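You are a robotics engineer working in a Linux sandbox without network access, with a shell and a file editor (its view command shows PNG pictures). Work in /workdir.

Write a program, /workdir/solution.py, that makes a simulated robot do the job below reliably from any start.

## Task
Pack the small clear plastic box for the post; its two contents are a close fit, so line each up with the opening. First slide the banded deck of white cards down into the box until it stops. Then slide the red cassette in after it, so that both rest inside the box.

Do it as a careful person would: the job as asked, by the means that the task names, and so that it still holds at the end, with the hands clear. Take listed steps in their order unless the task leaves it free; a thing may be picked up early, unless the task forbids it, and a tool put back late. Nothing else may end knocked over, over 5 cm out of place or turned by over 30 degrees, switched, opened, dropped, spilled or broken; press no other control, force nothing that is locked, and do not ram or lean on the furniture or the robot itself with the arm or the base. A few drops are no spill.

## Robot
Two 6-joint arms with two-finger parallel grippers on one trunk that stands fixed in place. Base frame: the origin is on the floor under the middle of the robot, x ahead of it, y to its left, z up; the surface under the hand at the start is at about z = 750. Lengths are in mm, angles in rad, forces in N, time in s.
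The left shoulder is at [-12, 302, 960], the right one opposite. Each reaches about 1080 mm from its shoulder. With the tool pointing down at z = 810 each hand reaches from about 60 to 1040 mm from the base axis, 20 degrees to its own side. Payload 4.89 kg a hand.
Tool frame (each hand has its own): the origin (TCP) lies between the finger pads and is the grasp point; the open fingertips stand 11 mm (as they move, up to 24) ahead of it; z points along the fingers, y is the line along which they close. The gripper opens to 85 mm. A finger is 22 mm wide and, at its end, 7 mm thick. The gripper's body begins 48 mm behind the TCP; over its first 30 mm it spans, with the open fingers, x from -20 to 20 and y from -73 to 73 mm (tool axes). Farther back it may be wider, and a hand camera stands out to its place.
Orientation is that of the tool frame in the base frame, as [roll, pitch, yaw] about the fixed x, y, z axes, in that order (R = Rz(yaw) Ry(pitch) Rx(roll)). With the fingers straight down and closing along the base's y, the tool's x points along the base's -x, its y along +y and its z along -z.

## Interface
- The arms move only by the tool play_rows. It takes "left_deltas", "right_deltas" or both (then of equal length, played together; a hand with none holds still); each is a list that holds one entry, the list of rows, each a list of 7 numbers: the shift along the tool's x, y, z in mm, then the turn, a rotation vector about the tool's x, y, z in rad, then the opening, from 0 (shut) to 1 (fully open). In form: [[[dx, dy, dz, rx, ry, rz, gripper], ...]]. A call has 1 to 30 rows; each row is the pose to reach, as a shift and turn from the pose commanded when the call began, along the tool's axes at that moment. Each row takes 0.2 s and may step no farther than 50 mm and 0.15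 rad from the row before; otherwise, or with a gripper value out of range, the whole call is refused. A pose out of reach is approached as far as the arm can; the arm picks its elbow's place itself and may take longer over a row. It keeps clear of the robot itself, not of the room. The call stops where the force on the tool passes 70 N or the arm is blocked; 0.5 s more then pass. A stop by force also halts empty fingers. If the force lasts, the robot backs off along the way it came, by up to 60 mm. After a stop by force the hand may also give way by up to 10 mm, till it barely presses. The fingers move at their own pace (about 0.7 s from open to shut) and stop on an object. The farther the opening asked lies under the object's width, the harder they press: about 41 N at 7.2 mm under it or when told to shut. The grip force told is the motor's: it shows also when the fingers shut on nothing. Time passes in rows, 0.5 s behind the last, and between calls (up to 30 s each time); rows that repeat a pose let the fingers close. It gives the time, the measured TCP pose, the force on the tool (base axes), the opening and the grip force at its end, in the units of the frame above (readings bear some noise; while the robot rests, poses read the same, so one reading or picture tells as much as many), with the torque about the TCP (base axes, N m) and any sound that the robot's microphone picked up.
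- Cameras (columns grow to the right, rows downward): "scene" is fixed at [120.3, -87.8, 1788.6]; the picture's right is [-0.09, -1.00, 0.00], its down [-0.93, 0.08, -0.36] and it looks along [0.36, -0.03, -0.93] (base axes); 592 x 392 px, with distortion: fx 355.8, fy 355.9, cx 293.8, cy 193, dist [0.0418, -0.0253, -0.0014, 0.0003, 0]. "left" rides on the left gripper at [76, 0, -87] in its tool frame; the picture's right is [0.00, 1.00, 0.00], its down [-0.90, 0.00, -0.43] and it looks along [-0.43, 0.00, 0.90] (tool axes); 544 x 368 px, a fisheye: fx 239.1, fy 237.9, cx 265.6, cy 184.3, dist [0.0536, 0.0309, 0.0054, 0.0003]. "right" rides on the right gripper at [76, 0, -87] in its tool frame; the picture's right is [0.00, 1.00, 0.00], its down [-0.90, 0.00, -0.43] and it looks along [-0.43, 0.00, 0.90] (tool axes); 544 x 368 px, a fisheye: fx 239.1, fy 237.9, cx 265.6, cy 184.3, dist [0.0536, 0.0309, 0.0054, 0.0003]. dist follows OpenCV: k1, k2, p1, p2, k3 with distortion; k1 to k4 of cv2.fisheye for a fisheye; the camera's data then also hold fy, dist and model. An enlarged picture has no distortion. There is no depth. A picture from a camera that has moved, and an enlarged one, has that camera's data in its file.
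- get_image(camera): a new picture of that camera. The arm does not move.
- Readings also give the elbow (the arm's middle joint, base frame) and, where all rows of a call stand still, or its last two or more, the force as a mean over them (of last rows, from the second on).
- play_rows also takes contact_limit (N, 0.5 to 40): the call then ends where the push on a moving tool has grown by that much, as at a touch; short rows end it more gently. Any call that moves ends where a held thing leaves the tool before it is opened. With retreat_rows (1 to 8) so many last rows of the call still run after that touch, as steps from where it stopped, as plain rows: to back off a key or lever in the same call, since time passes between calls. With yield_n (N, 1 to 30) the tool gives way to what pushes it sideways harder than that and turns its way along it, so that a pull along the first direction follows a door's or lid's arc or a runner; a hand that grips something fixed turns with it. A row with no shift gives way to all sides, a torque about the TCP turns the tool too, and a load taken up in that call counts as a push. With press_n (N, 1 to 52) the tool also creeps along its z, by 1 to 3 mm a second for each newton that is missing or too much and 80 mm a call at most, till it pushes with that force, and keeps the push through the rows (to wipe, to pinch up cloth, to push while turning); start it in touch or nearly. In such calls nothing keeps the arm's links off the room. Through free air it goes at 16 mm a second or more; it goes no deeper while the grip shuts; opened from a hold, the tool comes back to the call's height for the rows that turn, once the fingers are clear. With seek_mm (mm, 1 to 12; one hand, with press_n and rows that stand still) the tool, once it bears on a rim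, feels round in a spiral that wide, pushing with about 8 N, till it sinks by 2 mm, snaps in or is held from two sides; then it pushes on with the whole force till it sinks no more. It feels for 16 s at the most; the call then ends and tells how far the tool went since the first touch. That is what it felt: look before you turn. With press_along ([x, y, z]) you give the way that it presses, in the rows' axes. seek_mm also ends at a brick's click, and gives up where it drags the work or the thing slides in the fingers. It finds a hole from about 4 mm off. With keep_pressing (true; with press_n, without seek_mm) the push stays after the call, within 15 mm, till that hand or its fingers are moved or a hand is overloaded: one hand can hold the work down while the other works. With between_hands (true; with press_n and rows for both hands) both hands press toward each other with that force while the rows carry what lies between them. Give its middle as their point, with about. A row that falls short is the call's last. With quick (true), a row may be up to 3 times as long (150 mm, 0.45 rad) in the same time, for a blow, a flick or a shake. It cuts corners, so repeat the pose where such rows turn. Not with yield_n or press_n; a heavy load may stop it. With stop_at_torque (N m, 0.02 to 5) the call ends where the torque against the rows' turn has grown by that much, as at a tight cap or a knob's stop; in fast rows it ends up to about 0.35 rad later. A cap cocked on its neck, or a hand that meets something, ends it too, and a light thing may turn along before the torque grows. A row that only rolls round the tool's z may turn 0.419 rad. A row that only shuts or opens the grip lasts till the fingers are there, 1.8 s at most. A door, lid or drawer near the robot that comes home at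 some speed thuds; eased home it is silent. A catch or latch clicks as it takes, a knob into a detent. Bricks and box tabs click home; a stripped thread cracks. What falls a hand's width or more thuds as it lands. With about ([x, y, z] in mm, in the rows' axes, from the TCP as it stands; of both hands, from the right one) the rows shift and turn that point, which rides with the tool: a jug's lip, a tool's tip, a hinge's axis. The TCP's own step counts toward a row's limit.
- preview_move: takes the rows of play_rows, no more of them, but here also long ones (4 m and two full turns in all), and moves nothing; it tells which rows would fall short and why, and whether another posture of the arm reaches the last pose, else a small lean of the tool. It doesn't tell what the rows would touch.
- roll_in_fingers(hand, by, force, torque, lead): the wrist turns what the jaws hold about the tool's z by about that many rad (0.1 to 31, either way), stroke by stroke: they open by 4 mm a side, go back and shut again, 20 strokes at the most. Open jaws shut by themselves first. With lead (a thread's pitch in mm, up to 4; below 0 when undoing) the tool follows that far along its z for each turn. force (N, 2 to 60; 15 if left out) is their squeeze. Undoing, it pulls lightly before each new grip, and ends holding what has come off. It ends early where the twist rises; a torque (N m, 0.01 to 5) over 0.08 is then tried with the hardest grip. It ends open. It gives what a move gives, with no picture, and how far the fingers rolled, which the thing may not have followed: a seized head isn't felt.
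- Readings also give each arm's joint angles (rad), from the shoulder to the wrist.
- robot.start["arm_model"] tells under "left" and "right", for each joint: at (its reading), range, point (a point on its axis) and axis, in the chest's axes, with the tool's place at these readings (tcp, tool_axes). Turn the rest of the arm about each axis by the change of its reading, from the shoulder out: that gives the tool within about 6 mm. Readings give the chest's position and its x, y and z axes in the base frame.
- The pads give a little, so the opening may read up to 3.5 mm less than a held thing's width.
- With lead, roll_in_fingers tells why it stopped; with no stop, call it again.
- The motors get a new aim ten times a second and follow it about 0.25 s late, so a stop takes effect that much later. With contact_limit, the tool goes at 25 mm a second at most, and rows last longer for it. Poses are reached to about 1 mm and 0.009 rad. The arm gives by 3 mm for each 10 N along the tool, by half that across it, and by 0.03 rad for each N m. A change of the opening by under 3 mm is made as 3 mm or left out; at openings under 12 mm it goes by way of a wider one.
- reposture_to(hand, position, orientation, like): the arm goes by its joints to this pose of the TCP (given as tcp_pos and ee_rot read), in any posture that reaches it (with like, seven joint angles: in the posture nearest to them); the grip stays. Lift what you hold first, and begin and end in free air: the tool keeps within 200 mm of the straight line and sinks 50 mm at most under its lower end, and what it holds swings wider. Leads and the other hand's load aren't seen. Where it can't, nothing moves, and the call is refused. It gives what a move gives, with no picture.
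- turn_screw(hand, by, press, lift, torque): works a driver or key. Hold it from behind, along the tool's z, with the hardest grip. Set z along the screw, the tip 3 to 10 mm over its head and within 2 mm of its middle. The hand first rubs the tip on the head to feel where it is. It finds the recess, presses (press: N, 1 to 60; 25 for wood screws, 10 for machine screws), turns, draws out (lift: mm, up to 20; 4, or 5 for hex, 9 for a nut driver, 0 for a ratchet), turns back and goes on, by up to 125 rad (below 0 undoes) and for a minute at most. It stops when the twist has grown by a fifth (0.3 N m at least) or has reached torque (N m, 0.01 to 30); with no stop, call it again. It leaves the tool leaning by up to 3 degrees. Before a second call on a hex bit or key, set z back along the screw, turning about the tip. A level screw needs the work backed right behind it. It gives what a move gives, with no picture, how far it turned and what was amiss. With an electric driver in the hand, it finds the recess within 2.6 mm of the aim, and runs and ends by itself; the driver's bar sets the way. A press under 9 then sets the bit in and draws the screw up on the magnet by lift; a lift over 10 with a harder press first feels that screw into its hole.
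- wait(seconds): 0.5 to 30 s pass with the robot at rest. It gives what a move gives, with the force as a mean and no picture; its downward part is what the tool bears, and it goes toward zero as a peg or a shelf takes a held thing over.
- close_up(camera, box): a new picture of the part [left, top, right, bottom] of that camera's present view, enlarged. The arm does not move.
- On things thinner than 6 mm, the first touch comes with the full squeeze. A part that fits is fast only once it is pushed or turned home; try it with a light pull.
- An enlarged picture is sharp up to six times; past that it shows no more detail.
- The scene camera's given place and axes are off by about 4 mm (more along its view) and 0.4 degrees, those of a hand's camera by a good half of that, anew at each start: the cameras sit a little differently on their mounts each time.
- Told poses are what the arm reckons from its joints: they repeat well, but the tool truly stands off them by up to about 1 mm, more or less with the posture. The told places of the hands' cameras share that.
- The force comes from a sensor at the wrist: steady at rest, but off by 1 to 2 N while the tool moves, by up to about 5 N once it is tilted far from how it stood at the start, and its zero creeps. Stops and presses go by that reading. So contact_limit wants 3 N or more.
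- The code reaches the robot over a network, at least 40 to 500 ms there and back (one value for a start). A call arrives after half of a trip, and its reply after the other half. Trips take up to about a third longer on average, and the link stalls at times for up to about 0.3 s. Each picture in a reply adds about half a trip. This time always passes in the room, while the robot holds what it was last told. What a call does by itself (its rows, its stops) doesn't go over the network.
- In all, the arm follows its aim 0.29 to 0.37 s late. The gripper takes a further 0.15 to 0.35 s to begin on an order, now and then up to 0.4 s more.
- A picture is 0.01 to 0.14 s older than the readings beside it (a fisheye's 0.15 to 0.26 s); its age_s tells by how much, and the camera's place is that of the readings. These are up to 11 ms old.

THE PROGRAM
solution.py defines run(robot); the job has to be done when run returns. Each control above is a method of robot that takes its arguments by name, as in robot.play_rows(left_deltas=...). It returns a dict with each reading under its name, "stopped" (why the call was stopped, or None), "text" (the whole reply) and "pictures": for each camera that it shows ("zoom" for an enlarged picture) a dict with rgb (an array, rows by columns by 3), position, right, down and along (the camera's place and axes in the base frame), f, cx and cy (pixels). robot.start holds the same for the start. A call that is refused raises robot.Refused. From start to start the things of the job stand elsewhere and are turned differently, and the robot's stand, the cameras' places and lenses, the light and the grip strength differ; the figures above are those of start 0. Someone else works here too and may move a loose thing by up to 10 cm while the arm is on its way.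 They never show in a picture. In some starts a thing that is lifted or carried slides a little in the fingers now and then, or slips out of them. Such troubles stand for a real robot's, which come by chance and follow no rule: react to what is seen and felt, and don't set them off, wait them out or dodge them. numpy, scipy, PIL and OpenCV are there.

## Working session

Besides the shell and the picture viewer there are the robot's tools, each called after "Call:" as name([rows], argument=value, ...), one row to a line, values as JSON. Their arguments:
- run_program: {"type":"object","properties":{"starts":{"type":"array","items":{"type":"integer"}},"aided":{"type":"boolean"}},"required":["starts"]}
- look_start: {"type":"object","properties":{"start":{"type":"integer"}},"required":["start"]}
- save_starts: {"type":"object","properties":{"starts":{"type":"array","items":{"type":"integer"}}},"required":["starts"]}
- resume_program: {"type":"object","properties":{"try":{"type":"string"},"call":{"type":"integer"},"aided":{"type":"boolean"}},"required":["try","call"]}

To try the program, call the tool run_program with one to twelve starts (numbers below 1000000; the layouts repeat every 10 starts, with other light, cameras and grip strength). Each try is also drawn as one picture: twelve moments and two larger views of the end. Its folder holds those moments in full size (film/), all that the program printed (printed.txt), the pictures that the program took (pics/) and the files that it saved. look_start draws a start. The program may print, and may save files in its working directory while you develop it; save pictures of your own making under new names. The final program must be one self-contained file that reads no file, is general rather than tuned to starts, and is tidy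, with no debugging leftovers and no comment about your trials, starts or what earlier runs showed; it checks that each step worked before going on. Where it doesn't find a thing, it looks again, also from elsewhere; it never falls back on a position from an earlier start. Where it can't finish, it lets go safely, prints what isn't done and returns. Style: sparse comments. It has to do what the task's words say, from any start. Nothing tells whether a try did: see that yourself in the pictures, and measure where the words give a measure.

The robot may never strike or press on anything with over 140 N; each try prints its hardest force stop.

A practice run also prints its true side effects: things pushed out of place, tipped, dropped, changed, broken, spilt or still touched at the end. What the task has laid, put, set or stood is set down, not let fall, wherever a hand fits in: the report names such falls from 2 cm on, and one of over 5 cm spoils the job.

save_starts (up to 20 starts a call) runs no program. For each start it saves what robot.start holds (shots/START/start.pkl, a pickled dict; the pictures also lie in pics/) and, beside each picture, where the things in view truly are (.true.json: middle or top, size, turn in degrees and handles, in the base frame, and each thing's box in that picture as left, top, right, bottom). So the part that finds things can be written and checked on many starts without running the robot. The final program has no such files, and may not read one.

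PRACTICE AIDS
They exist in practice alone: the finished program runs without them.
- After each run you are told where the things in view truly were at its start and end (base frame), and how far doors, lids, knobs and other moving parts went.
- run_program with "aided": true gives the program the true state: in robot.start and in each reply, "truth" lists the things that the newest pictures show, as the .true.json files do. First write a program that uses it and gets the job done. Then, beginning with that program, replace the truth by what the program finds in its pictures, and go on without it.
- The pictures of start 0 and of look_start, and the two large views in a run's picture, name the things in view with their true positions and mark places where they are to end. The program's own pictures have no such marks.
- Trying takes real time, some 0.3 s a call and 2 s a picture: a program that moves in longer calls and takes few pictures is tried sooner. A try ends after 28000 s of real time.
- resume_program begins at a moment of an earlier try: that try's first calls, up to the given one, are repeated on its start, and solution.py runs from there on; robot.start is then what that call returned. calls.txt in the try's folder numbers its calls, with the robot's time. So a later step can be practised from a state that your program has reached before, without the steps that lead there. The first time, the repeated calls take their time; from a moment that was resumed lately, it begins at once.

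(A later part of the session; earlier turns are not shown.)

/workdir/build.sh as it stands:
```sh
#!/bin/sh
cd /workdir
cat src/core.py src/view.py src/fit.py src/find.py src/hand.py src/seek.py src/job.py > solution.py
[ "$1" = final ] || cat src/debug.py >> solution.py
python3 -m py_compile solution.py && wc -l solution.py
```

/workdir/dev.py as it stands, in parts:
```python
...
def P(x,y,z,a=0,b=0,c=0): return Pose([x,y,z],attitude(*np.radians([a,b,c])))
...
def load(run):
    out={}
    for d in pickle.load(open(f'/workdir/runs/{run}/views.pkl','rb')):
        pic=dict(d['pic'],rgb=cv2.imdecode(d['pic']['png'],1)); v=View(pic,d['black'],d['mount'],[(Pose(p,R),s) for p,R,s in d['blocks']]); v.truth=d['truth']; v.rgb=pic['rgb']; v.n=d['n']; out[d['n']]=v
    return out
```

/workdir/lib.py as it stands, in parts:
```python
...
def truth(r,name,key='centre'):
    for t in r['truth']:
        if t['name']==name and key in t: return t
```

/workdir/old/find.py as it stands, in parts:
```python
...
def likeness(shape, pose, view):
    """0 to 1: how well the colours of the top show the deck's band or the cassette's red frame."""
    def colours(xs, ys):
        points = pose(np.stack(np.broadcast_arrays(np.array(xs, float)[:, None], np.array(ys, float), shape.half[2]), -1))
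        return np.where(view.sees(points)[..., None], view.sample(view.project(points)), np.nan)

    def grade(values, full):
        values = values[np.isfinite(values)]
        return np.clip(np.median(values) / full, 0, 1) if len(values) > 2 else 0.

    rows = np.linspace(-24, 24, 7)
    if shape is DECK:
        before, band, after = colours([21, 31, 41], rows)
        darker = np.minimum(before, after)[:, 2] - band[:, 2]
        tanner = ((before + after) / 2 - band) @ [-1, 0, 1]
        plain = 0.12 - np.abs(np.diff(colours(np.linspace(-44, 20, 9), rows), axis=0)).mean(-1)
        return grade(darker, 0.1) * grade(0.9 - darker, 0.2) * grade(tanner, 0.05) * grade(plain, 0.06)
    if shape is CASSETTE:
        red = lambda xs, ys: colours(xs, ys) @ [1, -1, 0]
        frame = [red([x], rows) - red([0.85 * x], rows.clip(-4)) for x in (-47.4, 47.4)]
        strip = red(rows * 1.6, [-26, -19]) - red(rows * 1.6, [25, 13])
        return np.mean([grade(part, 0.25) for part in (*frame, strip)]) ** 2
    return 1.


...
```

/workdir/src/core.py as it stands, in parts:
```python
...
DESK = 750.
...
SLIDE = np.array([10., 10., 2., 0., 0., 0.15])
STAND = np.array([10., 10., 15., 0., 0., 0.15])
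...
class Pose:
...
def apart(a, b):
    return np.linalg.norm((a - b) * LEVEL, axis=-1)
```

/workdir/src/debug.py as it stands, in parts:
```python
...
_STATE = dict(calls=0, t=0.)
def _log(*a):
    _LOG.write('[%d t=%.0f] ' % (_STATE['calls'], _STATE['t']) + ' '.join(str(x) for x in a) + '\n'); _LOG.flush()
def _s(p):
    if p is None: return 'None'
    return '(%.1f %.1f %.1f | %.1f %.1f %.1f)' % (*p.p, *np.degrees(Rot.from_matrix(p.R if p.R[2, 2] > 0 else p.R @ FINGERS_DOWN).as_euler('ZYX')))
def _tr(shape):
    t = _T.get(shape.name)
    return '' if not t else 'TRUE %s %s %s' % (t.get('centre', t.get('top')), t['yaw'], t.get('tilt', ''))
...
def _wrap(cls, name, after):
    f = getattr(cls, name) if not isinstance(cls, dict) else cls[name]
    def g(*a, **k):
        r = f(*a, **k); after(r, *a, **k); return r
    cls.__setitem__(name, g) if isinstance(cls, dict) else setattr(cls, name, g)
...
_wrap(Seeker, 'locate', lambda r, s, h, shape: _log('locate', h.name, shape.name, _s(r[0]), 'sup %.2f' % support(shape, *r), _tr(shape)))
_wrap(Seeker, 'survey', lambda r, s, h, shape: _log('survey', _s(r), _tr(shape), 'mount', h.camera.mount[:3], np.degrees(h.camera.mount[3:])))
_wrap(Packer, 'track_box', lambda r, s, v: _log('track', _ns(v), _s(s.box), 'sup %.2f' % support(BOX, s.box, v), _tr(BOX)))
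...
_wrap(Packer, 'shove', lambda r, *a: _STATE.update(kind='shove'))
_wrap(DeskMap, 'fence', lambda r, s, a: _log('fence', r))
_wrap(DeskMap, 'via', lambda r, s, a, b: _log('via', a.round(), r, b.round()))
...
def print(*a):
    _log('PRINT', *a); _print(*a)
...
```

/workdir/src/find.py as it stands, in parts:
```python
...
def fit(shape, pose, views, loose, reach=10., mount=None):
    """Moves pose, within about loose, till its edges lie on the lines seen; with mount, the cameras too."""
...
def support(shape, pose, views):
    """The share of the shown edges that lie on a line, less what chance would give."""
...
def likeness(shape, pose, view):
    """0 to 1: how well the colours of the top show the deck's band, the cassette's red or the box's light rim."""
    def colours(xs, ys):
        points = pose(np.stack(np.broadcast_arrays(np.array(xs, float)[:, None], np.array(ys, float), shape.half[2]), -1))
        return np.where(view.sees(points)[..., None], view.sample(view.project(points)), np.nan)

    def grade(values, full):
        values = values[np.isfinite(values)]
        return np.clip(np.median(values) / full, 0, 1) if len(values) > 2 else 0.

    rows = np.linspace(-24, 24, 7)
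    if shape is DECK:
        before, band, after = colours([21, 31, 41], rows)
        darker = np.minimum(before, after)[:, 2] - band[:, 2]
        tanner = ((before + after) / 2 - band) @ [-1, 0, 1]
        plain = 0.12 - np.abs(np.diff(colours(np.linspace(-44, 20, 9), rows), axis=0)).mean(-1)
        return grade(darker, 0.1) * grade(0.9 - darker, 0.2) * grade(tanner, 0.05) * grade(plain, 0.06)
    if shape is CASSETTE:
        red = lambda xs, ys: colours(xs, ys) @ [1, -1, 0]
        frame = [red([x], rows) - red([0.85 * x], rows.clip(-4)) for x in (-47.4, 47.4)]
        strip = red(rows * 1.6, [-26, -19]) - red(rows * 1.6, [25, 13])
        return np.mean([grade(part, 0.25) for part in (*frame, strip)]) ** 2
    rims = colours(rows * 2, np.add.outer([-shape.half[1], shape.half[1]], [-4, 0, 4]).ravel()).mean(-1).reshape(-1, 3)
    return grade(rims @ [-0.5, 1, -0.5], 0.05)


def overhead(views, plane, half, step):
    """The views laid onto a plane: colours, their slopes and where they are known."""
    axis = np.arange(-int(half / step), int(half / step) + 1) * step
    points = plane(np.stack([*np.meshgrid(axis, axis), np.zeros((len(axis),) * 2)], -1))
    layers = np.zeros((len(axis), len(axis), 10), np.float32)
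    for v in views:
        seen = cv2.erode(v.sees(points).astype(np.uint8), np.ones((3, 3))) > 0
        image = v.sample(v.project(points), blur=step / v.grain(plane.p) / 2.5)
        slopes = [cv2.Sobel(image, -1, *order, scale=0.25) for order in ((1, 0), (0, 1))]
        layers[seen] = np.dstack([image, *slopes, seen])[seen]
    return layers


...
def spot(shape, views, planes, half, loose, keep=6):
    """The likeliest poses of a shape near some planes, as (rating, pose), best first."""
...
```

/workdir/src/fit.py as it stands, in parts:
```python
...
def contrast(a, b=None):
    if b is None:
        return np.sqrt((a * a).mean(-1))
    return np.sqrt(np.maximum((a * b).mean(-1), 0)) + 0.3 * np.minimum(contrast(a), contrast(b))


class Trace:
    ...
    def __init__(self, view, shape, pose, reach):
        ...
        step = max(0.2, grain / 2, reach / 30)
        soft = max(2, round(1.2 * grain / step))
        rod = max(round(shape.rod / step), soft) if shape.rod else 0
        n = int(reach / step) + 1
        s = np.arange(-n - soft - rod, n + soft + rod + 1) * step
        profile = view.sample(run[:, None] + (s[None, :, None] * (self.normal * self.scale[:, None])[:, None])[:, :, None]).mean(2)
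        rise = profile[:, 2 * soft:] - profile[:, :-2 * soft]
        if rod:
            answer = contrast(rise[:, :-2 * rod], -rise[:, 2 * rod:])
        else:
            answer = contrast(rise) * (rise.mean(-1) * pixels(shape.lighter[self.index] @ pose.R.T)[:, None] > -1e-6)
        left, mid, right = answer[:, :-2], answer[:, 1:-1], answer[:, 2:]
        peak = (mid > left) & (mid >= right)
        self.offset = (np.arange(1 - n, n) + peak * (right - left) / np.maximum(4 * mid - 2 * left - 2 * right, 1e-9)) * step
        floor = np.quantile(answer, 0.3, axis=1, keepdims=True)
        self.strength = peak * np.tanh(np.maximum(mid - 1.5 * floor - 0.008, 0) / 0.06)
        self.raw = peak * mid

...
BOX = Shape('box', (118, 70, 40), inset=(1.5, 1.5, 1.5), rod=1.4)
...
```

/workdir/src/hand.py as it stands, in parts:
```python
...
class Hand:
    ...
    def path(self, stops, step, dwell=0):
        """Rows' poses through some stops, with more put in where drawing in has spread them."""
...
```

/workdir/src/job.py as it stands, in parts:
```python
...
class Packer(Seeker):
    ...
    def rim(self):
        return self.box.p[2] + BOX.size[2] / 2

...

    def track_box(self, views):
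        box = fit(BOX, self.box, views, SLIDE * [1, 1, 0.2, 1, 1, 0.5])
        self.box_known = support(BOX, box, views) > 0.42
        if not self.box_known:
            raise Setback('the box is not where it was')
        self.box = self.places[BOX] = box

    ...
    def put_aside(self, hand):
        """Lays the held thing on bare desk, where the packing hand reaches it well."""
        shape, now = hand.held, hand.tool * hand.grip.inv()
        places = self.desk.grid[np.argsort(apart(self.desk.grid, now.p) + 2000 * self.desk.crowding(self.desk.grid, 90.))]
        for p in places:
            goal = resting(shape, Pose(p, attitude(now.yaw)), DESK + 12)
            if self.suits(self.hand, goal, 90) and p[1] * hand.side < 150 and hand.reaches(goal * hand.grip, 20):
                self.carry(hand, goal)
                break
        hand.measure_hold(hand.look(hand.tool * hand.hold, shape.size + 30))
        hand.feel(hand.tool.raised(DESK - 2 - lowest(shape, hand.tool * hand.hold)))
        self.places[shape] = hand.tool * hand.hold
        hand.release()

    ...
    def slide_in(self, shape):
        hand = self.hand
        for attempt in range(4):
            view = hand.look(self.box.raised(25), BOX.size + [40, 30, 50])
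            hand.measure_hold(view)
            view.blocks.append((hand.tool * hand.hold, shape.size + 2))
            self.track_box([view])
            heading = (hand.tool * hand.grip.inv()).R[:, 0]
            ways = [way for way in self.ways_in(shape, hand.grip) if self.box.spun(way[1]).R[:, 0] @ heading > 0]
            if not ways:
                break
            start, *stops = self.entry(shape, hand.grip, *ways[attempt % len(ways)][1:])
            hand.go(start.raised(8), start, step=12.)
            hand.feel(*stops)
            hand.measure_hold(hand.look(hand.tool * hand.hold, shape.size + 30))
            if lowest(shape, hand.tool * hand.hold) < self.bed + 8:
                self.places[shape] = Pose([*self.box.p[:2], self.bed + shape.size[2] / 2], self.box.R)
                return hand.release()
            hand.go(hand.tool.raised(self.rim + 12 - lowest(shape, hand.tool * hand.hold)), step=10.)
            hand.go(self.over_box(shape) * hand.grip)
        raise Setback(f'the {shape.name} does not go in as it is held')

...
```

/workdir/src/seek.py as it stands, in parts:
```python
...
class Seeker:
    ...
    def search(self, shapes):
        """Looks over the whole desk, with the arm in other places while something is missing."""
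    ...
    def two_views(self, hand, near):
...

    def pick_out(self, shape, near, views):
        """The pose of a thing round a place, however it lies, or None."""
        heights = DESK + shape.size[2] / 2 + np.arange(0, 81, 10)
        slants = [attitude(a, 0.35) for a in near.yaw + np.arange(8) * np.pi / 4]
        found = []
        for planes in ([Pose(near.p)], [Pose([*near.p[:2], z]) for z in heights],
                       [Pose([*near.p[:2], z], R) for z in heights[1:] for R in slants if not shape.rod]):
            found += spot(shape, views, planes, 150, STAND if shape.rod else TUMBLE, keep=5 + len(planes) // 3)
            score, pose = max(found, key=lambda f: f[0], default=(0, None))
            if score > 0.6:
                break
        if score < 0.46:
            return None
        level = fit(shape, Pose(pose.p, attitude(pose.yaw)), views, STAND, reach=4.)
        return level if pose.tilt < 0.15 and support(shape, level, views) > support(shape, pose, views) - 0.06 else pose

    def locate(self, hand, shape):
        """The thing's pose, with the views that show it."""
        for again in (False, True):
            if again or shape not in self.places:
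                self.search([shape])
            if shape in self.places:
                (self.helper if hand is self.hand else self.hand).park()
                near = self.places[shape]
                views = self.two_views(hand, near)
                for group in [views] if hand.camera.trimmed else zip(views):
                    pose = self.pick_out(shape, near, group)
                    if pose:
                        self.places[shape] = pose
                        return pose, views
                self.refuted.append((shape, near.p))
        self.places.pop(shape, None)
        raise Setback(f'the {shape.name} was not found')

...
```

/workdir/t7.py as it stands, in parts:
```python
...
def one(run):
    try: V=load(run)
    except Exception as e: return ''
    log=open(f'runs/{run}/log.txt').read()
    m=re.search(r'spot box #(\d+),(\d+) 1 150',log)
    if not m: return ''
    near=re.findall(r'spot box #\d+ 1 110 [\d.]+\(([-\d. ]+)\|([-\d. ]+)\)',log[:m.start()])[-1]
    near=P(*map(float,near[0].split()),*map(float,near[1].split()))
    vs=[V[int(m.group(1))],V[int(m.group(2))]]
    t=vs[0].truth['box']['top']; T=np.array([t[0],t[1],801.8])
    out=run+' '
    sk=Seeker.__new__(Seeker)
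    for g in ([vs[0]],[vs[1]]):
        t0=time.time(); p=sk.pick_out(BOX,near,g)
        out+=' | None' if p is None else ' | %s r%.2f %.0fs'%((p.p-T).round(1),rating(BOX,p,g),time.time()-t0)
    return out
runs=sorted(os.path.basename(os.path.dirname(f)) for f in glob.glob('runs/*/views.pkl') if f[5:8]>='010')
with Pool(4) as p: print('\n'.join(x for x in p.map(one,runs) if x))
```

View /tmp/a.png

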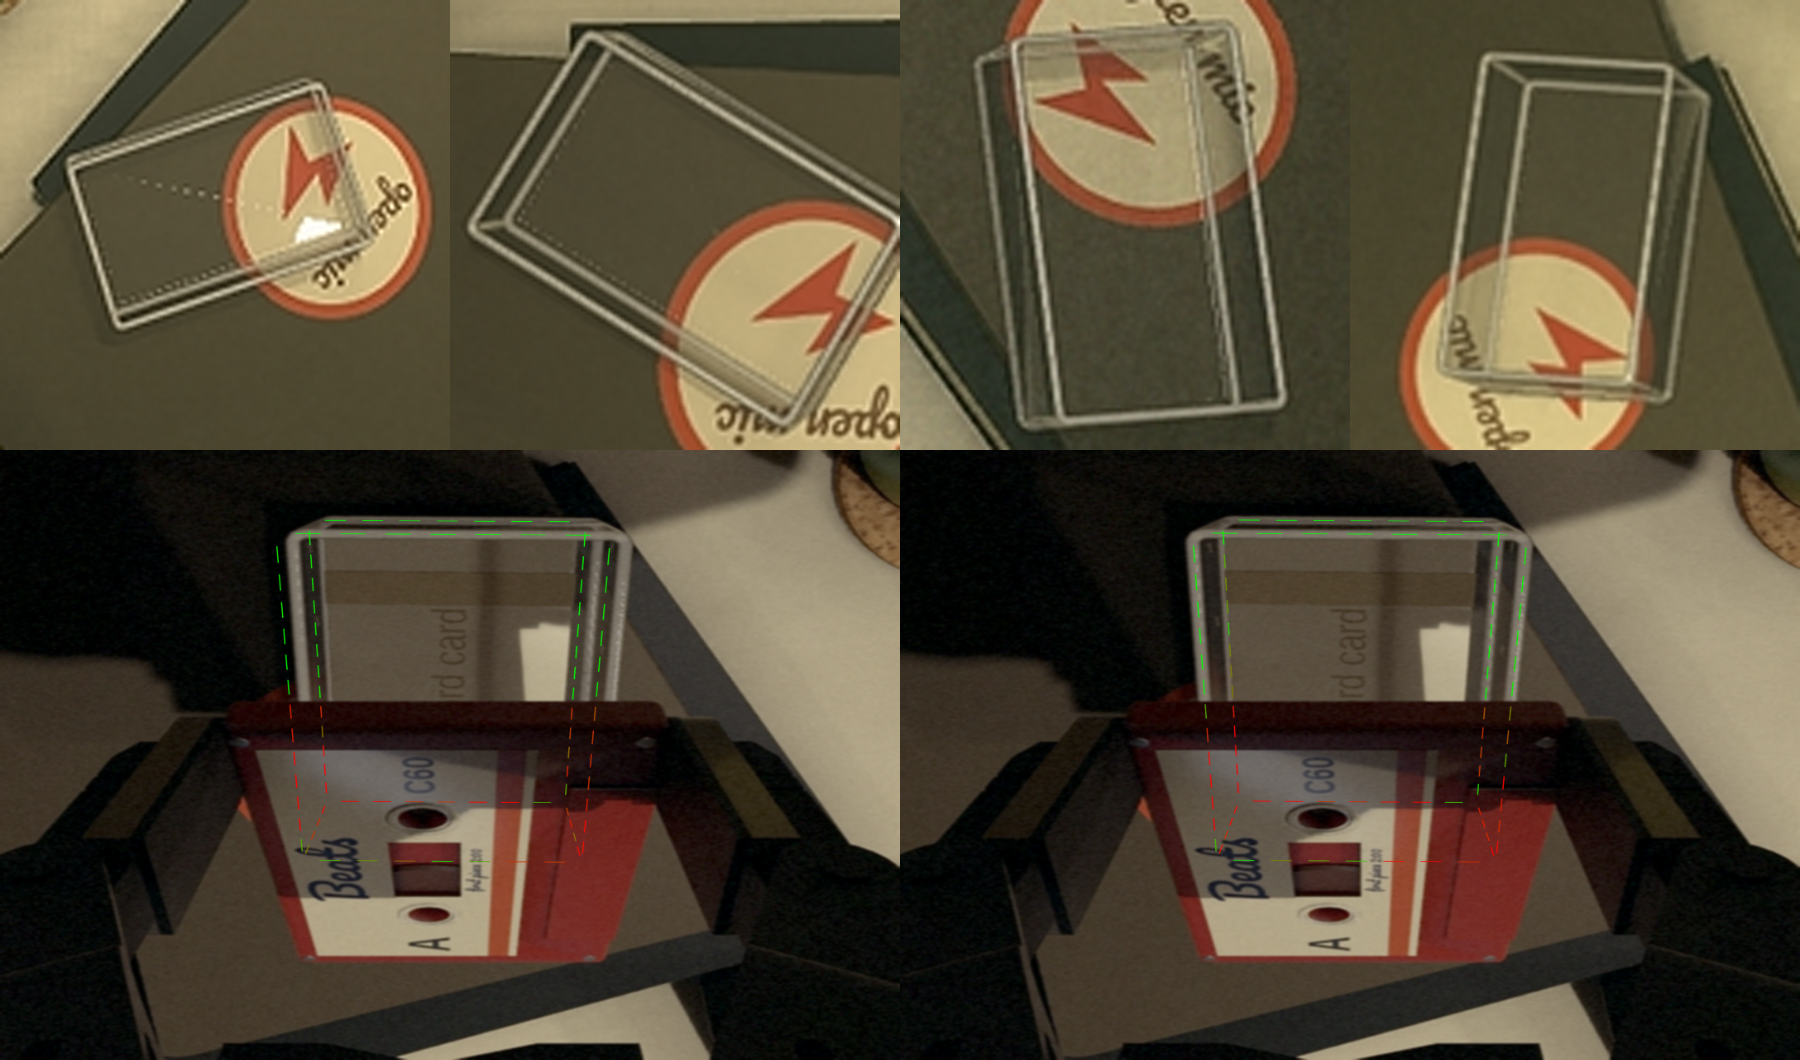

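```bash
cd /workdir && cat > t8.py <<'E'
from dev import *
import re,os
from multiprocessing import Pool
def one(run):
    V=load(run); log=open(f'runs/{run}/log.txt').read()
    m=re.search(r'spot box #(\d+),(\d+),(\d+),(\d+) 1 780',log)
    if not m: return ''
    vs=[V[int(x)] for x in m.groups()]
    t=vs[0].truth['box']['top']; T=np.array([t[0],t[1],801.8])
    r=spot(BOX,vs,[Pose([600,0,DESK+40])],780,STAND,keep=10)
    tr=[(s,p) for s,p in r if apart(p.p,T)<30]; fa=[s for s,p in r if apart(p.p,T)>60]
    out='%s wide true %.2f (sup %.2f) false %.2f'%(run,tr[0][0] if tr else 0,support(BOX,tr[0][1],vs) if tr else 0,fa[0] if fa else 0)
    cl=[];cf=[]
    for m in list(re.finditer(r'spot box #(\d+) 1 110 [\d.]+\(([-\d. ]+)\|',log))[:6]:
        p=np.array(m.group(2).split(),float); r=spot(BOX,[V[int(m.group(1))]],[Pose(p)],110,STAND)
        (cl if apart(p,T)<40 else cf).append(r[0][0] if r else 0)
    out+=' close true %.2f false %.2f'%(min(cl,default=np.nan),max(cf,default=np.nan))
    out+=' track'
    for m in list(re.finditer(r'track #([\d,]+) \(([-\d. ]+)\|([-\d. ]+)\) sup ([\d.]+)',log))[:8]:
        vs=[V[int(x)] for x in m.group(1).split(',')]; v=vs[0]
        h=re.search(r'hold #%d .*item \(([-\d. ]+)\|([-\d. ]+)\).*'%v.n,log)
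        if not h: continue
        v.blocks.append((P(*map(float,(h.group(1)+h.group(2)).split())),np.array([102,65,13.])))
        sv=re.search(r'survey \(([-\d. ]+)\|([-\d. ]+)\)',log); s0=P(*map(float,(sv.group(1)+sv.group(2)).split()))
        b=fit(BOX,s0,vs,SLIDE*[1,1,.2,1,1,.5]); tb=v.truth['box']
        d=(b.p-s0.p-np.r_[np.subtract(tb['top'],t)[:2],0])@s0.R
        out+=' (%.1f %.1f %.1f s%.2f)'%(d[0],d[1],(np.degrees(b.yaw)-tb['yaw']+90)%180-90,support(BOX,b,vs))
    return out
runs=sorted(os.path.basename(os.path.dirname(f)) for f in glob.glob('runs/*/views.pkl') if f[5:8]>='011' and f[5:8]!='015' or '015_start85' in f or '015_start95' in f)
with Pool(2) as p: print('\n'.join(x for x in p.map(one,runs) if x))
E
OMP_NUM_THREADS=1 python3 t8.py > /tmp/before.txt; python3 - <<'E'
def sub(f,a,b,n=1):
    s=open(f).read(); assert s.count(a)>=1,(f,a); open(f,'w').write(s.replace(a,b,n))
sub('src/fit.py','''            answer = contrast(rise[:, :-2 * rod], -rise[:, 2 * rod:])
''','''            light = profile.mean(-1)
            pale = np.clip((light[:, soft + rod:-soft - rod] - np.median(light.max(1)) + 0.7) / 0.3, 0, 1)
            answer = contrast(rise[:, :-2 * rod], -rise[:, 2 * rod:]) * np.maximum(pale, rise[:, :-2 * rod].mean(-1) > 0)
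''')
s=open('src/find.py').read()
a=s.index("    rims = colours("); b=s.index("\n\ndef overhead")
open('src/find.py','w').write(s[:a]+"    return 1.\n"+s[b:])
E
OMP_NUM_THREADS=1 python3 t8.py > /tmp/after.txt; cat /tmp/before.txt | cut -c5-; echo;  cat /tmp/after.txt | cut -c5-
```

```text
start42 wide true 0.45 (sup 0.45) false 0.47 close true 0.73 false 0.47 track (0.1 0.1 0.1 s0.75) (0.5 0.3 0.3 s0.71)
start44 wide true 0.66 (sup 0.66) false 0.28 close true 0.67 false nan track (-0.2 0.2 0.1 s0.77) (-0.1 0.6 0.3 s0.72)
start45 wide true 0.52 (sup 0.52) false 0.21 close true 0.68 false nan track
start50 wide true 0.48 (sup 0.48) false 0.40 close true 0.69 false nan track (-0.1 0.2 -0.1 s0.75) (-0.1 0.0 -0.0 s0.70)
start54 wide true 0.62 (sup 0.62) false 0.37 close true 0.65 false nan track (0.1 0.0 -0.0 s0.75) (0.2 -0.1 -0.0 s0.71)
start55 wide true 0.51 (sup 0.51) false 0.28 close true 0.67 false nan track (-2.9 0.9 -0.5 s0.43) (-1.2 0.2 0.5 s0.58)
start61 wide true 0.52 (sup 0.52) false 0.20 close true 0.61 false nan track (-0.2 0.2 0.2 s0.74) (-0.1 0.2 0.1 s0.71)
start63 wide true 0.26 (sup 0.64) false 0.22 close true 0.73 false nan track (-0.2 0.0 -0.1 s0.76) (-0.1 0.6 0.0 s0.75)
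start65 wide true 0.55 (sup 0.55) false 0.33 close true 0.66 false nan track (-0.2 -0.1 0.3 s0.57) (-0.2 -1.5 -1.1 s0.50)
start66 wide true 0.63 (sup 0.63) false 0.21 close true 0.66 false nan track (-0.2 0.2 0.1 s0.74) (-0.0 0.3 0.2 s0.73)
start67 wide true 0.49 (sup 0.49) false 0.48 close true 0.72 false nan track (-0.1 0.2 -0.0 s0.77) (0.3 0.0 0.2 s0.73)
start68 wide true 0.57 (sup 0.57) false 0.35 close true 0.67 false nan track (-0.2 -0.0 -0.0 s0.77) (-0.2 -0.2 -0.1 s0.71)
start69 wide true 0.22 (sup 0.55) false 0.32 close true 0.62 false 0.35 track (-0.1 -0.1 -0.0 s0.76) (-1.2 0.2 0.2 s0.60)
start75 wide true 0.52 (sup 0.52) false 0.52 close true 0.60 false 0.47 track (-0.4 0.3 0.3 s0.56) (-0.6 -1.4 -0.7 s0.58)
start85 wide true 0.54 (sup 0.54) false 0.44 close true 0.67 false nan track (-0.1 0.0 0.1 s0.54) (-2.3 -2.1 -0.6 s0.45)
start95 wide true 0.51 (sup 0.51) false 0.31 close true 0.69 false nan track (-0.2 0.6 0.1 s0.57) (-2.1 -0.2 -0.0 s0.59)
start70 wide true 0.24 (sup 0.60) false 0.30 close true nan false 0.39 track
start71 wide true 0.23 (sup 0.59) false 0.26 close true nan false 0.45 track
start73 wide true 0.58 (sup 0.58) false 0.32 close true 0.48 false 0.41 track
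start77 wide true 0.51 (sup 0.51) false 0.54 close true 0.70 false 0.43 track (0.0 -0.2 -0.6 s0.70) (0.0 -0.1 -0.5 s0.61) (0.2 -3.3 -0.7 s0.69) (0.2 -0.6 0.3 s0.63) (0.4 0.2 -0.1 s0.67)

start42 wide true 0.57 (sup 0.57) false 0.47 close true 0.75 false 0.47 track (0.1 0.1 0.1 s0.80) (0.5 0.3 0.3 s0.75)
start44 wide true 0.69 (sup 0.69) false 0.53 close true 0.72 false nan track (-0.2 0.2 0.1 s0.81) (-0.1 0.6 0.3 s0.74)
start45 wide true 0.62 (sup 0.62) false 0.37 close true 0.73 false nan track
start50 wide true 0.60 (sup 0.60) false 0.44 close true 0.73 false nan track (-0.1 0.2 -0.1 s0.80) (-0.1 0.0 -0.0 s0.77)
start54 wide true 0.68 (sup 0.68) false 0.38 close true 0.68 false nan track (0.1 0.0 -0.0 s0.81) (0.2 -0.1 -0.0 s0.76)
start55 wide true 0.58 (sup 0.58) false 0.36 close true 0.72 false nan track (-3.0 -0.1 0.8 s0.49) (-1.2 0.1 0.4 s0.65)
start61 wide true 0.60 (sup 0.60) false 0.47 close true 0.70 false nan track (-0.2 0.2 0.2 s0.81) (-0.1 0.2 0.1 s0.79)
start63 wide true 0.73 (sup 0.73) false 0.39 close true 0.79 false nan track (-0.2 0.0 -0.1 s0.83) (-0.1 0.6 0.0 s0.78)
start65 wide true 0.64 (sup 0.64) false 0.41 close true 0.71 false nan track (-0.3 -0.2 0.3 s0.66) (-0.0 0.2 -0.2 s0.49)
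start66 wide true 0.68 (sup 0.68) false 0.36 close true 0.73 false nan track (-0.2 0.2 0.1 s0.80) (-0.0 0.3 0.2 s0.74)
start67 wide true 0.60 (sup 0.60) false 0.48 close true 0.73 false nan track (-0.1 0.2 -0.0 s0.80) (0.3 0.0 0.2 s0.76)
start68 wide true 0.65 (sup 0.65) false 0.37 close true 0.73 false nan track (-0.2 -0.0 -0.0 s0.81) (-0.2 -0.2 -0.1 s0.74)
start69 wide true 0.59 (sup 0.59) false 0.42 close true 0.65 false 0.41 track (-0.1 -0.1 -0.0 s0.82) (-1.1 0.2 0.2 s0.66)
start75 wide true 0.69 (sup 0.69) false 0.48 close true 0.66 false 0.43 track (-0.4 0.4 0.3 s0.63) (-0.5 -1.2 -0.1 s0.58)
start85 wide true 0.65 (sup 0.65) false 0.38 close true 0.68 false nan track (-0.1 0.0 0.1 s0.62) (-0.3 0.4 0.1 s0.56)
start95 wide true 0.62 (sup 0.62) false 0.36 close true 0.74 false nan track (-0.2 0.6 0.1 s0.65) (-0.2 -0.4 -0.5 s0.69)
start70 wide true 0.67 (sup 0.67) false 0.41 close true nan false 0.37 track
start71 wide true 0.65 (sup 0.65) false 0.42 close true nan false 0.48 track
start73 wide true 0.62 (sup 0.62) false 0.40 close true 0.53 false 0.37 track
start77 wide true 0.58 (sup 0.58) false 0.55 close true 0.73 false 0.59 track (0.0 -0.2 -0.6 s0.75) (0.0 -0.1 -0.5 s0.68) (0.0 -0.4 -0.7 s0.66) (0.2 -0.6 0.3 s0.67) (0.4 0.2 -0.1 s0.73)
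```

```bash
cd /workdir && python3 - <<'E'
def sub(f,a,b,n=1):
    s=open(f).read(); assert s.count(a)>=1,(f,a); open(f,'w').write(s.replace(a,b,n))
sub('src/seek.py','''    def pick_out(self, shape, near, views):''','''    def mask_contents(self, views):
        for v in views:
            v.blocks += [(pose, shape.size + 2) for shape, pose in self.places.items() if shape is not BOX]

    def pick_out(self, shape, near, views):''')
sub('src/seek.py','''                views = self.two_views(hand, near)
''','''                views = self.two_views(hand, near)
                if shape is BOX:
                    self.mask_contents(views)
''')
sub('src/job.py','''    def track_box(self, views):
''','''    def track_box(self, views):
        self.mask_contents(views)
''')
sub('src/job.py','''            view.blocks.append((hand.tool * hand.hold, shape.size + 2))
''','''            self.places[shape] = hand.tool * hand.hold
''')
sub('src/find.py','''    """0 to 1: how well the colours of the top show the deck's band, the cassette's red or the box's light rim."""''','''    """0 to 1: how well the colours of the top show the deck's band or the cassette's red."""''')
sub('src/debug.py',"_log('survey', _s(r), _tr(shape),","_log('survey', _s(r), 'sup %.2f' % _STATE['sup'], _tr(shape),")
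sub('src/debug.py',"_wrap(DeskMap, 'fence'","_wrap(globals(), 'support', lambda r, *a: _STATE.update(sup=r))\n_wrap(DeskMap, 'fence'")
E
./build.sh; cat src/hack.py >> solution.py; python3 -m py_compile solution.py
```

```text
1095 solution.py
```

Call:
run_program(starts=[70,71,73], aided=true)

```text
start 70: the program ran to its end; ended at 275 s after 107 calls; force stops 0; side effects: none; picture: runs/018_start70/film.png
truly, at the start (base frame, mm): banded card deck middle [343.0, 55.0, 755.0], turned -24.0 degrees; clear card box top [762.0, -358.0, 784.0], turned -110.0 degrees; cassette middle [430.0, -417.0, 755.0], turned 29.0 degrees; fourth octave f key middle [626.0, -35.0, 799.0], turned to -0.0 degrees (shut 0.0, open 3.0); fourth octave g key middle [628.0, -60.0, 799.0], turned to -0.0 degrees (shut 0.0, open 3.0); fourth octave e key middle [627.0, -15.0, 799.0], turned to -0.0 degrees (shut 0.0, open 3.0); fourth octave a key middle [629.0, -86.0, 799.0], turned to -0.0 degrees (shut 0.0, open 3.0); fourth octave f sharp key middle [660.0, -45.0, 804.0], turned to -0.0 degrees (shut 0.0, open 3.0); fourth octave d key middle [628.0, 11.0, 799.0], turned to -0.0 degrees (shut 0.0, open 3.0); fourth octave g sharp key middle [661.0, -72.0, 804.0], turned to -0.0 degrees (shut 0.0, open 3.0); fourth octave d sharp key middle [659.0, -3.0, 804.0], turned to -0.0 degrees (shut 0.0, open 3.0); fourth octave b key middle [628.0, -111.0, 799.0], turned to -0.0 degrees (shut 0.0, open 3.0); fourth octave c key middle [626.0, 37.0, 799.0], turned to -0.0 degrees (shut 0.0, open 3.0); fourth octave a sharp key middle [661.0, -100.0, 804.0], turned to -0.0 degrees (shut 0.0, open 3.0); fourth octave c sharp key middle [659.0, 26.0, 804.0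], turned to -0.0 degrees (shut 0.0, open 3.0); fifth octave c key middle [637.0, -133.0, 799.0], turned to -0.0 degrees (shut 0.0, open 3.0)
truly, at the end (base frame, mm): banded card deck middle [763.0, -355.0, 791.0], turned -110.0 degrees; clear card box top [764.0, -358.0, 784.0], turned -110.0 degrees; cassette middle [763.0, -360.0, 801.0], turned 70.0 degrees; mug middle [595.0, -380.0, 803.0], turned 110.0 degrees; first octave b key middle [617.0, 392.0, 799.0], turned to -0.0 degrees (shut 0.0, open 3.0); first octave a key middle [618.0, 417.0, 799.0], turned to -0.0 degrees (shut 0.0, open 3.0); second octave c key middle [619.0, 373.0, 799.0], turned to -0.0 degrees (shut 0.0, open 3.0); first octave g key middle [618.0, 443.0, 799.0], turned to -0.0 degrees (shut 0.0, open 3.0); first octave f key middle [616.0, 469.0, 799.0], turned to -0.0 degrees (shut 0.0, open 3.0); second octave d key middle [621.0, 346.0, 799.0], turned to -0.0 degrees (shut 0.0, open 3.0); second octave e key middle [620.0, 320.0, 799.0], turned to -0.0 degrees (shut 0.0, open 3.0); first octave e key middle [617.0, 488.0, 799.0], turned to -0.0 degrees (shut 0.0, open 3.0); second octave f key middle [619.0, 301.0, 799.0], turned to -0.0 degrees (shut 0.0, open 3.0); first octave a sharp key middle [651.0, 403.0, 804.0], turned to -0.0 degrees (shut 0.0, open 3.0); first octave g sharp key middle [650.0, 431.0, 804.0], turned to -0.0 degrees (shut 0.0, open 3.0); first octave d key middle [617.0, 514.0, 799.0], turned to -0.0 degrees (shut 0.0, open 3.0)
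truly, parts that move: fourth octave f key turns from 0 (shut) to 3 (open) degrees: -0 at the start, -0 to -0 on the way, -0 at the end; fourth octave g key turns from 0 (shut) to 3 (open) degrees: -0 at the start, -0 to -0 on the way, -0 at the end; fourth octave e key turns from 0 (shut) to 3 (open) degrees: -0 at the start, -0 to -0 on the way, -0 at the end; fourth octave a key turns from 0 (shut) to 3 (open) degrees: -0 at the start, -0 to -0 on the way, -0 at the end; fourth octave f sharp key turns from 0 (shut) to 3 (open) degrees: -0 at the start, -0 to -0 on the way, -0 at the end; fourth octave d key turns from 0 (shut) to 3 (open) degrees: -0 at the start, -0 to -0 on the way, -0 at the end; fourth octave g sharp key turns from 0 (shut) to 3 (open) degrees: -0 at the start, -0 to -0 on the way, -0 at the end; fourth octave d sharp key turns from 0 (shut) to 3 (open) degrees: -0 at the start, -0 to -0 on the way, -0 at the end
the deck is in the box
the cassette is in the box

start 71: the program ran to its end; ended at 282 s after 107 calls; force stops 0; side effects: none; picture: runs/018_start71/film.png
truly, at the start (base frame, mm): banded card deck middle [401.0, -9.0, 755.0], turned 87.0 degrees; clear card box top [812.0, -358.0, 784.0], turned -110.0 degrees; cassette middle [421.0, -342.0, 755.0], turned -15.0 degrees; fourth octave e key middle [677.0, -15.0, 799.0], turned to -0.0 degrees (shut 0.0, open 3.0); fourth octave d key middle [678.0, 11.0, 799.0], turned to -0.0 degrees (shut 0.0, open 3.0); fourth octave f key middle [676.0, -35.0, 799.0], turned to -0.0 degrees (shut 0.0, open 3.0); fourth octave c key middle [676.0, 37.0, 799.0], turned to -0.0 degrees (shut 0.0, open 3.0); third octave b key middle [674.0, 57.0, 799.0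], turned to -0.0 degrees (shut 0.0, open 3.0); fourth octave g key middle [678.0, -60.0, 799.0], turned to -0.0 degrees (shut 0.0, open 3.0); third octave a key middle [675.0, 82.0, 799.0], turned to -0.0 degrees (shut 0.0, open 3.0); fourth octave a key middle [679.0, -86.0, 799.0], turned to -0.0 degrees (shut 0.0, open 3.0); fourth octave d sharp key middle [709.0, -3.0, 804.0], turned to -0.0 degrees (shut 0.0, open 3.0); third octave g key middle [675.0, 108.0, 799.0], turned to -0.0 degrees (shut 0.0, open 3.0); fourth octave c sharp key middle [709.0, 26.0, 804.0], turned to -0.0 degrees (shut 0.0, open 3.0); fourth octave b key middle [678.0, -111.0, 799.0], turned to -0.0 degrees (shut 0.0, open 3.0); fourth octave f sharp key middle [710.0, -45.0, 804.0], turned to -0.0 degrees (shut 0.0, open 3.0)
truly, at the end (base frame, mm): banded card deck middle [810.0, -359.0, 791.0], turned 70.0 degrees; clear card box top [812.0, -358.0, 784.0], turned -110.0 degrees; cassette middle [810.0, -363.0, 801.0], turned 70.0 degrees; mug middle [645.0, -380.0, 803.0], turned 110.0 degrees; first octave b key middle [667.0, 392.0, 799.0], turned to -0.0 degrees (shut 0.0, open 3.0); first octave a key middle [668.0, 417.0, 799.0], turned to -0.0 degrees (shut 0.0, open 3.0); second octave c key middle [669.0, 373.0, 799.0], turned to -0.0 degrees (shut 0.0, open 3.0); first octave g key middle [668.0, 443.0, 799.0], turned to -0.0 degrees (shut 0.0, open 3.0); first octave f key middle [666.0, 469.0, 799.0], turned to -0.0 degrees (shut 0.0, open 3.0); second octave d key middle [671.0, 347.0, 799.0], turned to -0.0 degrees (shut 0.0, open 3.0); first octave e key middle [667.0, 488.0, 799.0], turned to -0.0 degrees (shut 0.0, open 3.0); second octave e key middle [670.0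, 320.0, 799.0], turned to -0.0 degrees (shut 0.0, open 3.0); second octave f key middle [669.0, 301.0, 799.0], turned to -0.0 degrees (shut 0.0, open 3.0); first octave d key middle [667.0, 514.0, 799.0], turned to -0.0 degrees (shut 0.0, open 3.0); first octave a sharp key middle [701.0, 404.0, 804.0], turned to -0.0 degrees (shut 0.0, open 3.0); first octave g sharp key middle [700.0, 431.0, 804.0], turned to -0.0 degrees (shut 0.0, open 3.0)
truly, parts that move: fourth octave e key turns from 0 (shut) to 3 (open) degrees: -0 at the start, -0 to -0 on the way, -0 at the end; fourth octave d key turns from 0 (shut) to 3 (open) degrees: -0 at the start, -0 to -0 on the way, -0 at the end; fourth octave f key turns from 0 (shut) to 3 (open) degrees: -0 at the start, -0 to -0 on the way, -0 at the end; fourth octave c key turns from 0 (shut) to 3 (open) degrees: -0 at the start, -0 to -0 on the way, -0 at the end; third octave b key turns from 0 (shut) to 3 (open) degrees: -0 at the start, -0 to -0 on the way, -0 at the end; fourth octave g key turns from 0 (shut) to 3 (open) degrees: -0 at the start, -0 to -0 on the way, -0 at the end; third octave a key turns from 0 (shut) to 3 (open) degrees: -0 at the start, -0 to -0 on the way, -0 at the end; fourth octave a key turns from 0 (shut) to 3 (open) degrees: -0 at the start, -0 to -0 on the way, -0 at the end
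the deck slipped out of the fingers
the deck slipped out of the fingers
the fingers cannot get at the deck
the deck is in the box
the cassette is in the box

start 73: the program ran to its end; ended at 227 s after 99 calls; force stops 0; side effects: none; picture: runs/018_start73/film.png
truly, at the start (base frame, mm): banded card deck middle [340.0, -46.0, 755.0], turned 58.0 degrees; clear card box top [762.0, -358.0, 784.0], turned -110.0 degrees; cassette middle [489.0, -179.0, 755.0], turned -112.0 degrees; fourth octave e key middle [627.0, -15.0, 799.0], turned to -0.0 degrees (shut 0.0, open 3.0); fourth octave f key middle [626.0, -35.0, 799.0], turned to -0.0 degrees (shut 0.0, open 3.0); fourth octave d key middle [628.0, 11.0, 799.0], turned to -0.0 degrees (shut 0.0, open 3.0); fourth octave g key middle [628.0, -60.0, 799.0], turned to -0.0 degrees (shut 0.0, open 3.0); fourth octave c key middle [626.0, 37.0, 799.0], turned to -0.0 degrees (shut 0.0, open 3.0); fourth octave d sharp key middle [659.0, -3.0, 804.0], turned to -0.0 degrees (shut 0.0, open 3.0); fourth octave f sharp key middle [660.0, -45.0, 804.0], turned to -0.0 degrees (shut 0.0, open 3.0); fourth octave a key middle [629.0, -86.0, 799.0], turned to -0.0 degrees (shut 0.0, open 3.0); fourth octave c sharp key middle [659.0, 26.0, 804.0], turned to -0.0 degrees (shut 0.0, open 3.0); third octave b key middle [624.0, 57.0, 799.0], turned to -0.0 degrees (shut 0.0, open 3.0); fourth octave g sharp key middle [661.0, -72.0, 804.0], turned to -0.0 degrees (shut 0.0, open 3.0); fourth octave b key middle [628.0, -111.0, 799.0], turned to -0.0 degrees (shut 0.0, open 3.0); fourth octave a sharp key middle [662.0, -100.0, 804.0], turned to -0.0 degrees (shut 0.0, open 3.0)
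truly, at the end (base frame, mm): banded card deck middle [767.0, -355.0, 791.0], turned 70.0 degrees; clear card box top [763.0, -358.0, 784.0], turned -110.0 degrees; cassette middle [764.0, -356.0, 801.0], turned -110.0 degrees; mug middle [595.0, -380.0, 803.0], turned 110.0 degrees; first octave b key middle [617.0, 392.0, 799.0], turned to -0.0 degrees (shut 0.0, open 3.0); first octave a key middle [618.0, 417.0, 799.0], turned to -0.0 degrees (shut 0.0, open 3.0); second octave c key middle [619.0, 373.0, 799.0], turned to -0.0 degrees (shut 0.0, open 3.0); first octave g key middle [618.0, 443.0, 799.0], turned to -0.0 degrees (shut 0.0, open 3.0); first octave f key middle [616.0, 469.0, 799.0], turned to -0.0 degrees (shut 0.0, open 3.0); second octave d key middle [621.0, 347.0, 799.0], turned to -0.0 degrees (shut 0.0, open 3.0); second octave e key middle [620.0, 320.0, 799.0], turned to -0.0 degrees (shut 0.0, open 3.0); first octave e key middle [617.0, 488.0, 799.0], turned to -0.0 degrees (shut 0.0, open 3.0); second octave f key middle [619.0, 301.0, 799.0], turned to -0.0 degrees (shut 0.0, open 3.0); first octave a sharp key middle [651.0, 404.0, 804.0], turned to -0.0 degrees (shut 0.0, open 3.0); first octave g sharp key middle [650.0, 431.0, 804.0], turned to -0.0 degrees (shut 0.0, open 3.0); first octave d key middle [617.0, 514.0, 799.0], turned to -0.0 degrees (shut 0.0, open 3.0)
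truly, parts that move: fourth octave e key turns from 0 (shut) to 3 (open) degrees: -0 at the start, -0 to -0 on the way, -0 at the end; fourth octave f key turns from 0 (shut) to 3 (open) degrees: -0 at the start, -0 to -0 on the way, -0 at the end; fourth octave d key turns from 0 (shut) to 3 (open) degrees: -0 at the start, -0 to -0 on the way, -0 at the end; fourth octave g key turns from 0 (shut) to 3 (open) degrees: -0 at the start, -0 to -0 on the way, -0 at the end; fourth octave c key turns from 0 (shut) to 3 (open) degrees: -0 at the start, -0 to -0 on the way, -0 at the end; fourth octave d sharp key turns from 0 (shut) to 3 (open) degrees: -0 at the start, -0 to -0 on the way, -0 at the end; fourth octave f sharp key turns from 0 (shut) to 3 (open) degrees: -0 at the start, -0 to -0 on the way, -0 at the end; fourth octave a key turns from 0 (shut) to 3 (open) degrees: -0 at the start, -0 to -0 on the way, -0 at the end
the deck is in the box
the cassette is in the box
```

```bash
cd /workdir && for s in 70 71 73; do echo == $s; grep survey runs/018_start$s/log.txt | cut -c1-90; sed -n '/SPOIL/,$p' runs/018_start$s/log.txt | grep "SPOIL\|inside\|nudged\|PRINT\|STOP\|text\|track" | cut -c1-150; done
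```

```text
== 70
[28 t=63] survey (761.8 -358.7 803.2 | 69.9 0.0 0.0) sup 0.71 TRUE [762.0, -358.0, 784.0] 
[42 t=98] SPOIL deck (-16, 0, 0, 12, 0, -8)
[50 t=113] track #48,50 (761.6 -358.8 803.1 | 69.9 0.0 0.0) sup 0.65 TRUE [762.0, -358.0, 784.0] -110.0 
[50 t=113] inside False (-17.5 0.7 8.8 | -179.9 -24.0 -0.4) dz 20.3
[59 t=144] track #59 (762.2 -359.0 803.2 | 70.1 0.0 0.0) sup 0.76 TRUE [762.0, -358.0, 784.0] -110.0 
[69 t=164] track #67,69 (761.9 -358.9 803.2 | 70.2 0.0 0.0) sup 0.69 TRUE [762.0, -358.0, 784.0] -110.0 
[69 t=164] inside True (2.4 0.9 -10.5 | -179.9 0.0 0.0) dz 1.0
[82 t=195] SPOIL cassette (0, -5, 0, 6, 0, 3)
[90 t=209] track #88,90 (761.5 -358.9 803.0 | 70.1 0.0 0.0) sup 0.57 TRUE [762.0, -358.0, 784.0] -110.0 
[90 t=209] inside False (-2.3 -4.9 12.2 | -0.1 0.2 -26.4) dz 13.4
[94 t=240] nudged shove
[98 t=246] track #96,98 (761.7 -358.9 803.1 | 70.2 0.0 0.0) sup 0.68 TRUE [762.0, -358.0, 784.0] -110.0 
[98 t=246] inside False (-2.2 -0.3 4.3 | -0.3 0.0 -10.9) dz 5.5
[101 t=261]   STOP stopped in row 21 (right hand): touch [778.3, -364.2, 829.8] [0.1, -0.2, 4.9] 0.0
[102 t=263] nudged tamp
[106 t=269] track #104,106 (763.9 -359.0 803.1 | 70.1 0.0 0.0) sup 0.67 TRUE [764.0, -358.0, 784.0] -110.0 
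[106 t=269] inside True (-1.9 -0.3 -1.4 | -0.3 0.0 0.0) dz -0.1
[107 t=275] PRINT the deck is in the box
[107 t=275] PRINT the cassette is in the box
== 71
[28 t=63] survey (812.3 -358.7 802.5 | 70.0 0.0 0.0) sup 0.71 TRUE [812.0, -358.0, 784.0] 
[65 t=142] SPOIL deck (0, 9, 0, 6, 0, 3)
[67 t=147]   STOP stopped in row 9 (right hand): touch [790.3, -392.8, 859.9] [0.4, -0.1, 0.1] 58.0
[73 t=157] track #71,73 (811.9 -358.6 802.6 | 70.1 0.0 0.0) sup 0.63 TRUE [812.0, -358.0, 784.0] -110.0 
[73 t=157] inside False (-2.8 1.3 -8.5 | -0.6 2.3 -4.0) dz 3.0
[73 t=157] PRINT the fingers cannot get at the deck
[77 t=169] track #75,77 (812.0 -359.0 802.5 | 70.1 0.0 0.0) sup 0.66 TRUE [812.0, -358.0, 784.0] -110.0 
[77 t=169] inside True (-2.5 0.6 -9.9 | 0.0 0.0 0.0) dz 1.6
[90 t=200] SPOIL cassette (-14, 0, 0, 12, 0, -6)
[98 t=214] track #96,98 (811.7 -358.6 802.6 | 70.4 0.0 0.0) sup 0.61 TRUE [812.0, -358.0, 784.0] -110.0 
[98 t=214] inside False (-18.3 -0.0 14.0 | -0.2 18.1 1.0) dz 15.3
[102 t=246] nudged shove
[106 t=252] track #104,106 (811.5 -358.5 802.6 | 70.3 0.0 0.0) sup 0.65 TRUE [812.0, -358.0, 784.0] -110.0 
[106 t=252] inside True (-6.0 -0.4 -0.9 | 0.0 0.0 0.0) dz 0.4
[107 t=282] PRINT the deck is in the box
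[107 t=282] PRINT the cassette is in the box
== 73
[28 t=60] survey (762.3 -358.2 802.0 | 69.8 0.0 0.0) sup 0.71 TRUE [762.0, -358.0, 784.0] 
[42 t=98] SPOIL deck (0, 0, 30, 4, 0, 3)
[50 t=113] track #48,50 (762.6 -358.4 802.0 | 69.7 0.0 0.0) sup 0.70 TRUE [762.0, -358.0, 784.0] -110.0 
[50 t=113] inside False (-1.6 -0.2 25.2 | -150.4 0.0 0.0) dz 36.7
[59 t=134] track #59 (762.4 -358.4 802.0 | 69.8 0.0 0.0) sup 0.79 TRUE [762.0, -358.0, 784.0] -110.0 
[69 t=155] track #67,69 (762.7 -358.1 801.8 | 69.9 0.0 0.0) sup 0.69 TRUE [762.0, -358.0, 784.0] -110.0 
[69 t=155] inside True (3.9 -1.5 -11.4 | 0.5 0.0 0.0) dz 0.1
[82 t=181] SPOIL cassette (15, 3, -3, 10, 0, 30)
[90 t=194] track #88,90 (762.2 -358.2 801.8 | 70.1 0.0 0.0) sup 0.66 TRUE [762.0, -358.0, 784.0] -110.0 
[90 t=194] inside False (2.4 -0.5 5.3 | 179.9 -0.5 -13.0) dz 6.6
[93 t=210]   STOP stopped in row 23 (right hand): touch [747.3, -354.6, 829.7] [-0.7, -0.1, 5.0] 0.0
[94 t=212] nudged tamp
[98 t=218] track #96,98 (763.6 -358.2 802.0 | 69.9 0.0 0.0) sup 0.70 TRUE [763.0, -358.0, 784.0] -110.0 
[98 t=218] inside True (2.3 -0.1 -1.0 | 179.9 0.0 0.0) dz 0.3
[99 t=227] PRINT the deck is in the box
[99 t=227] PRINT the cassette is in the box
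```

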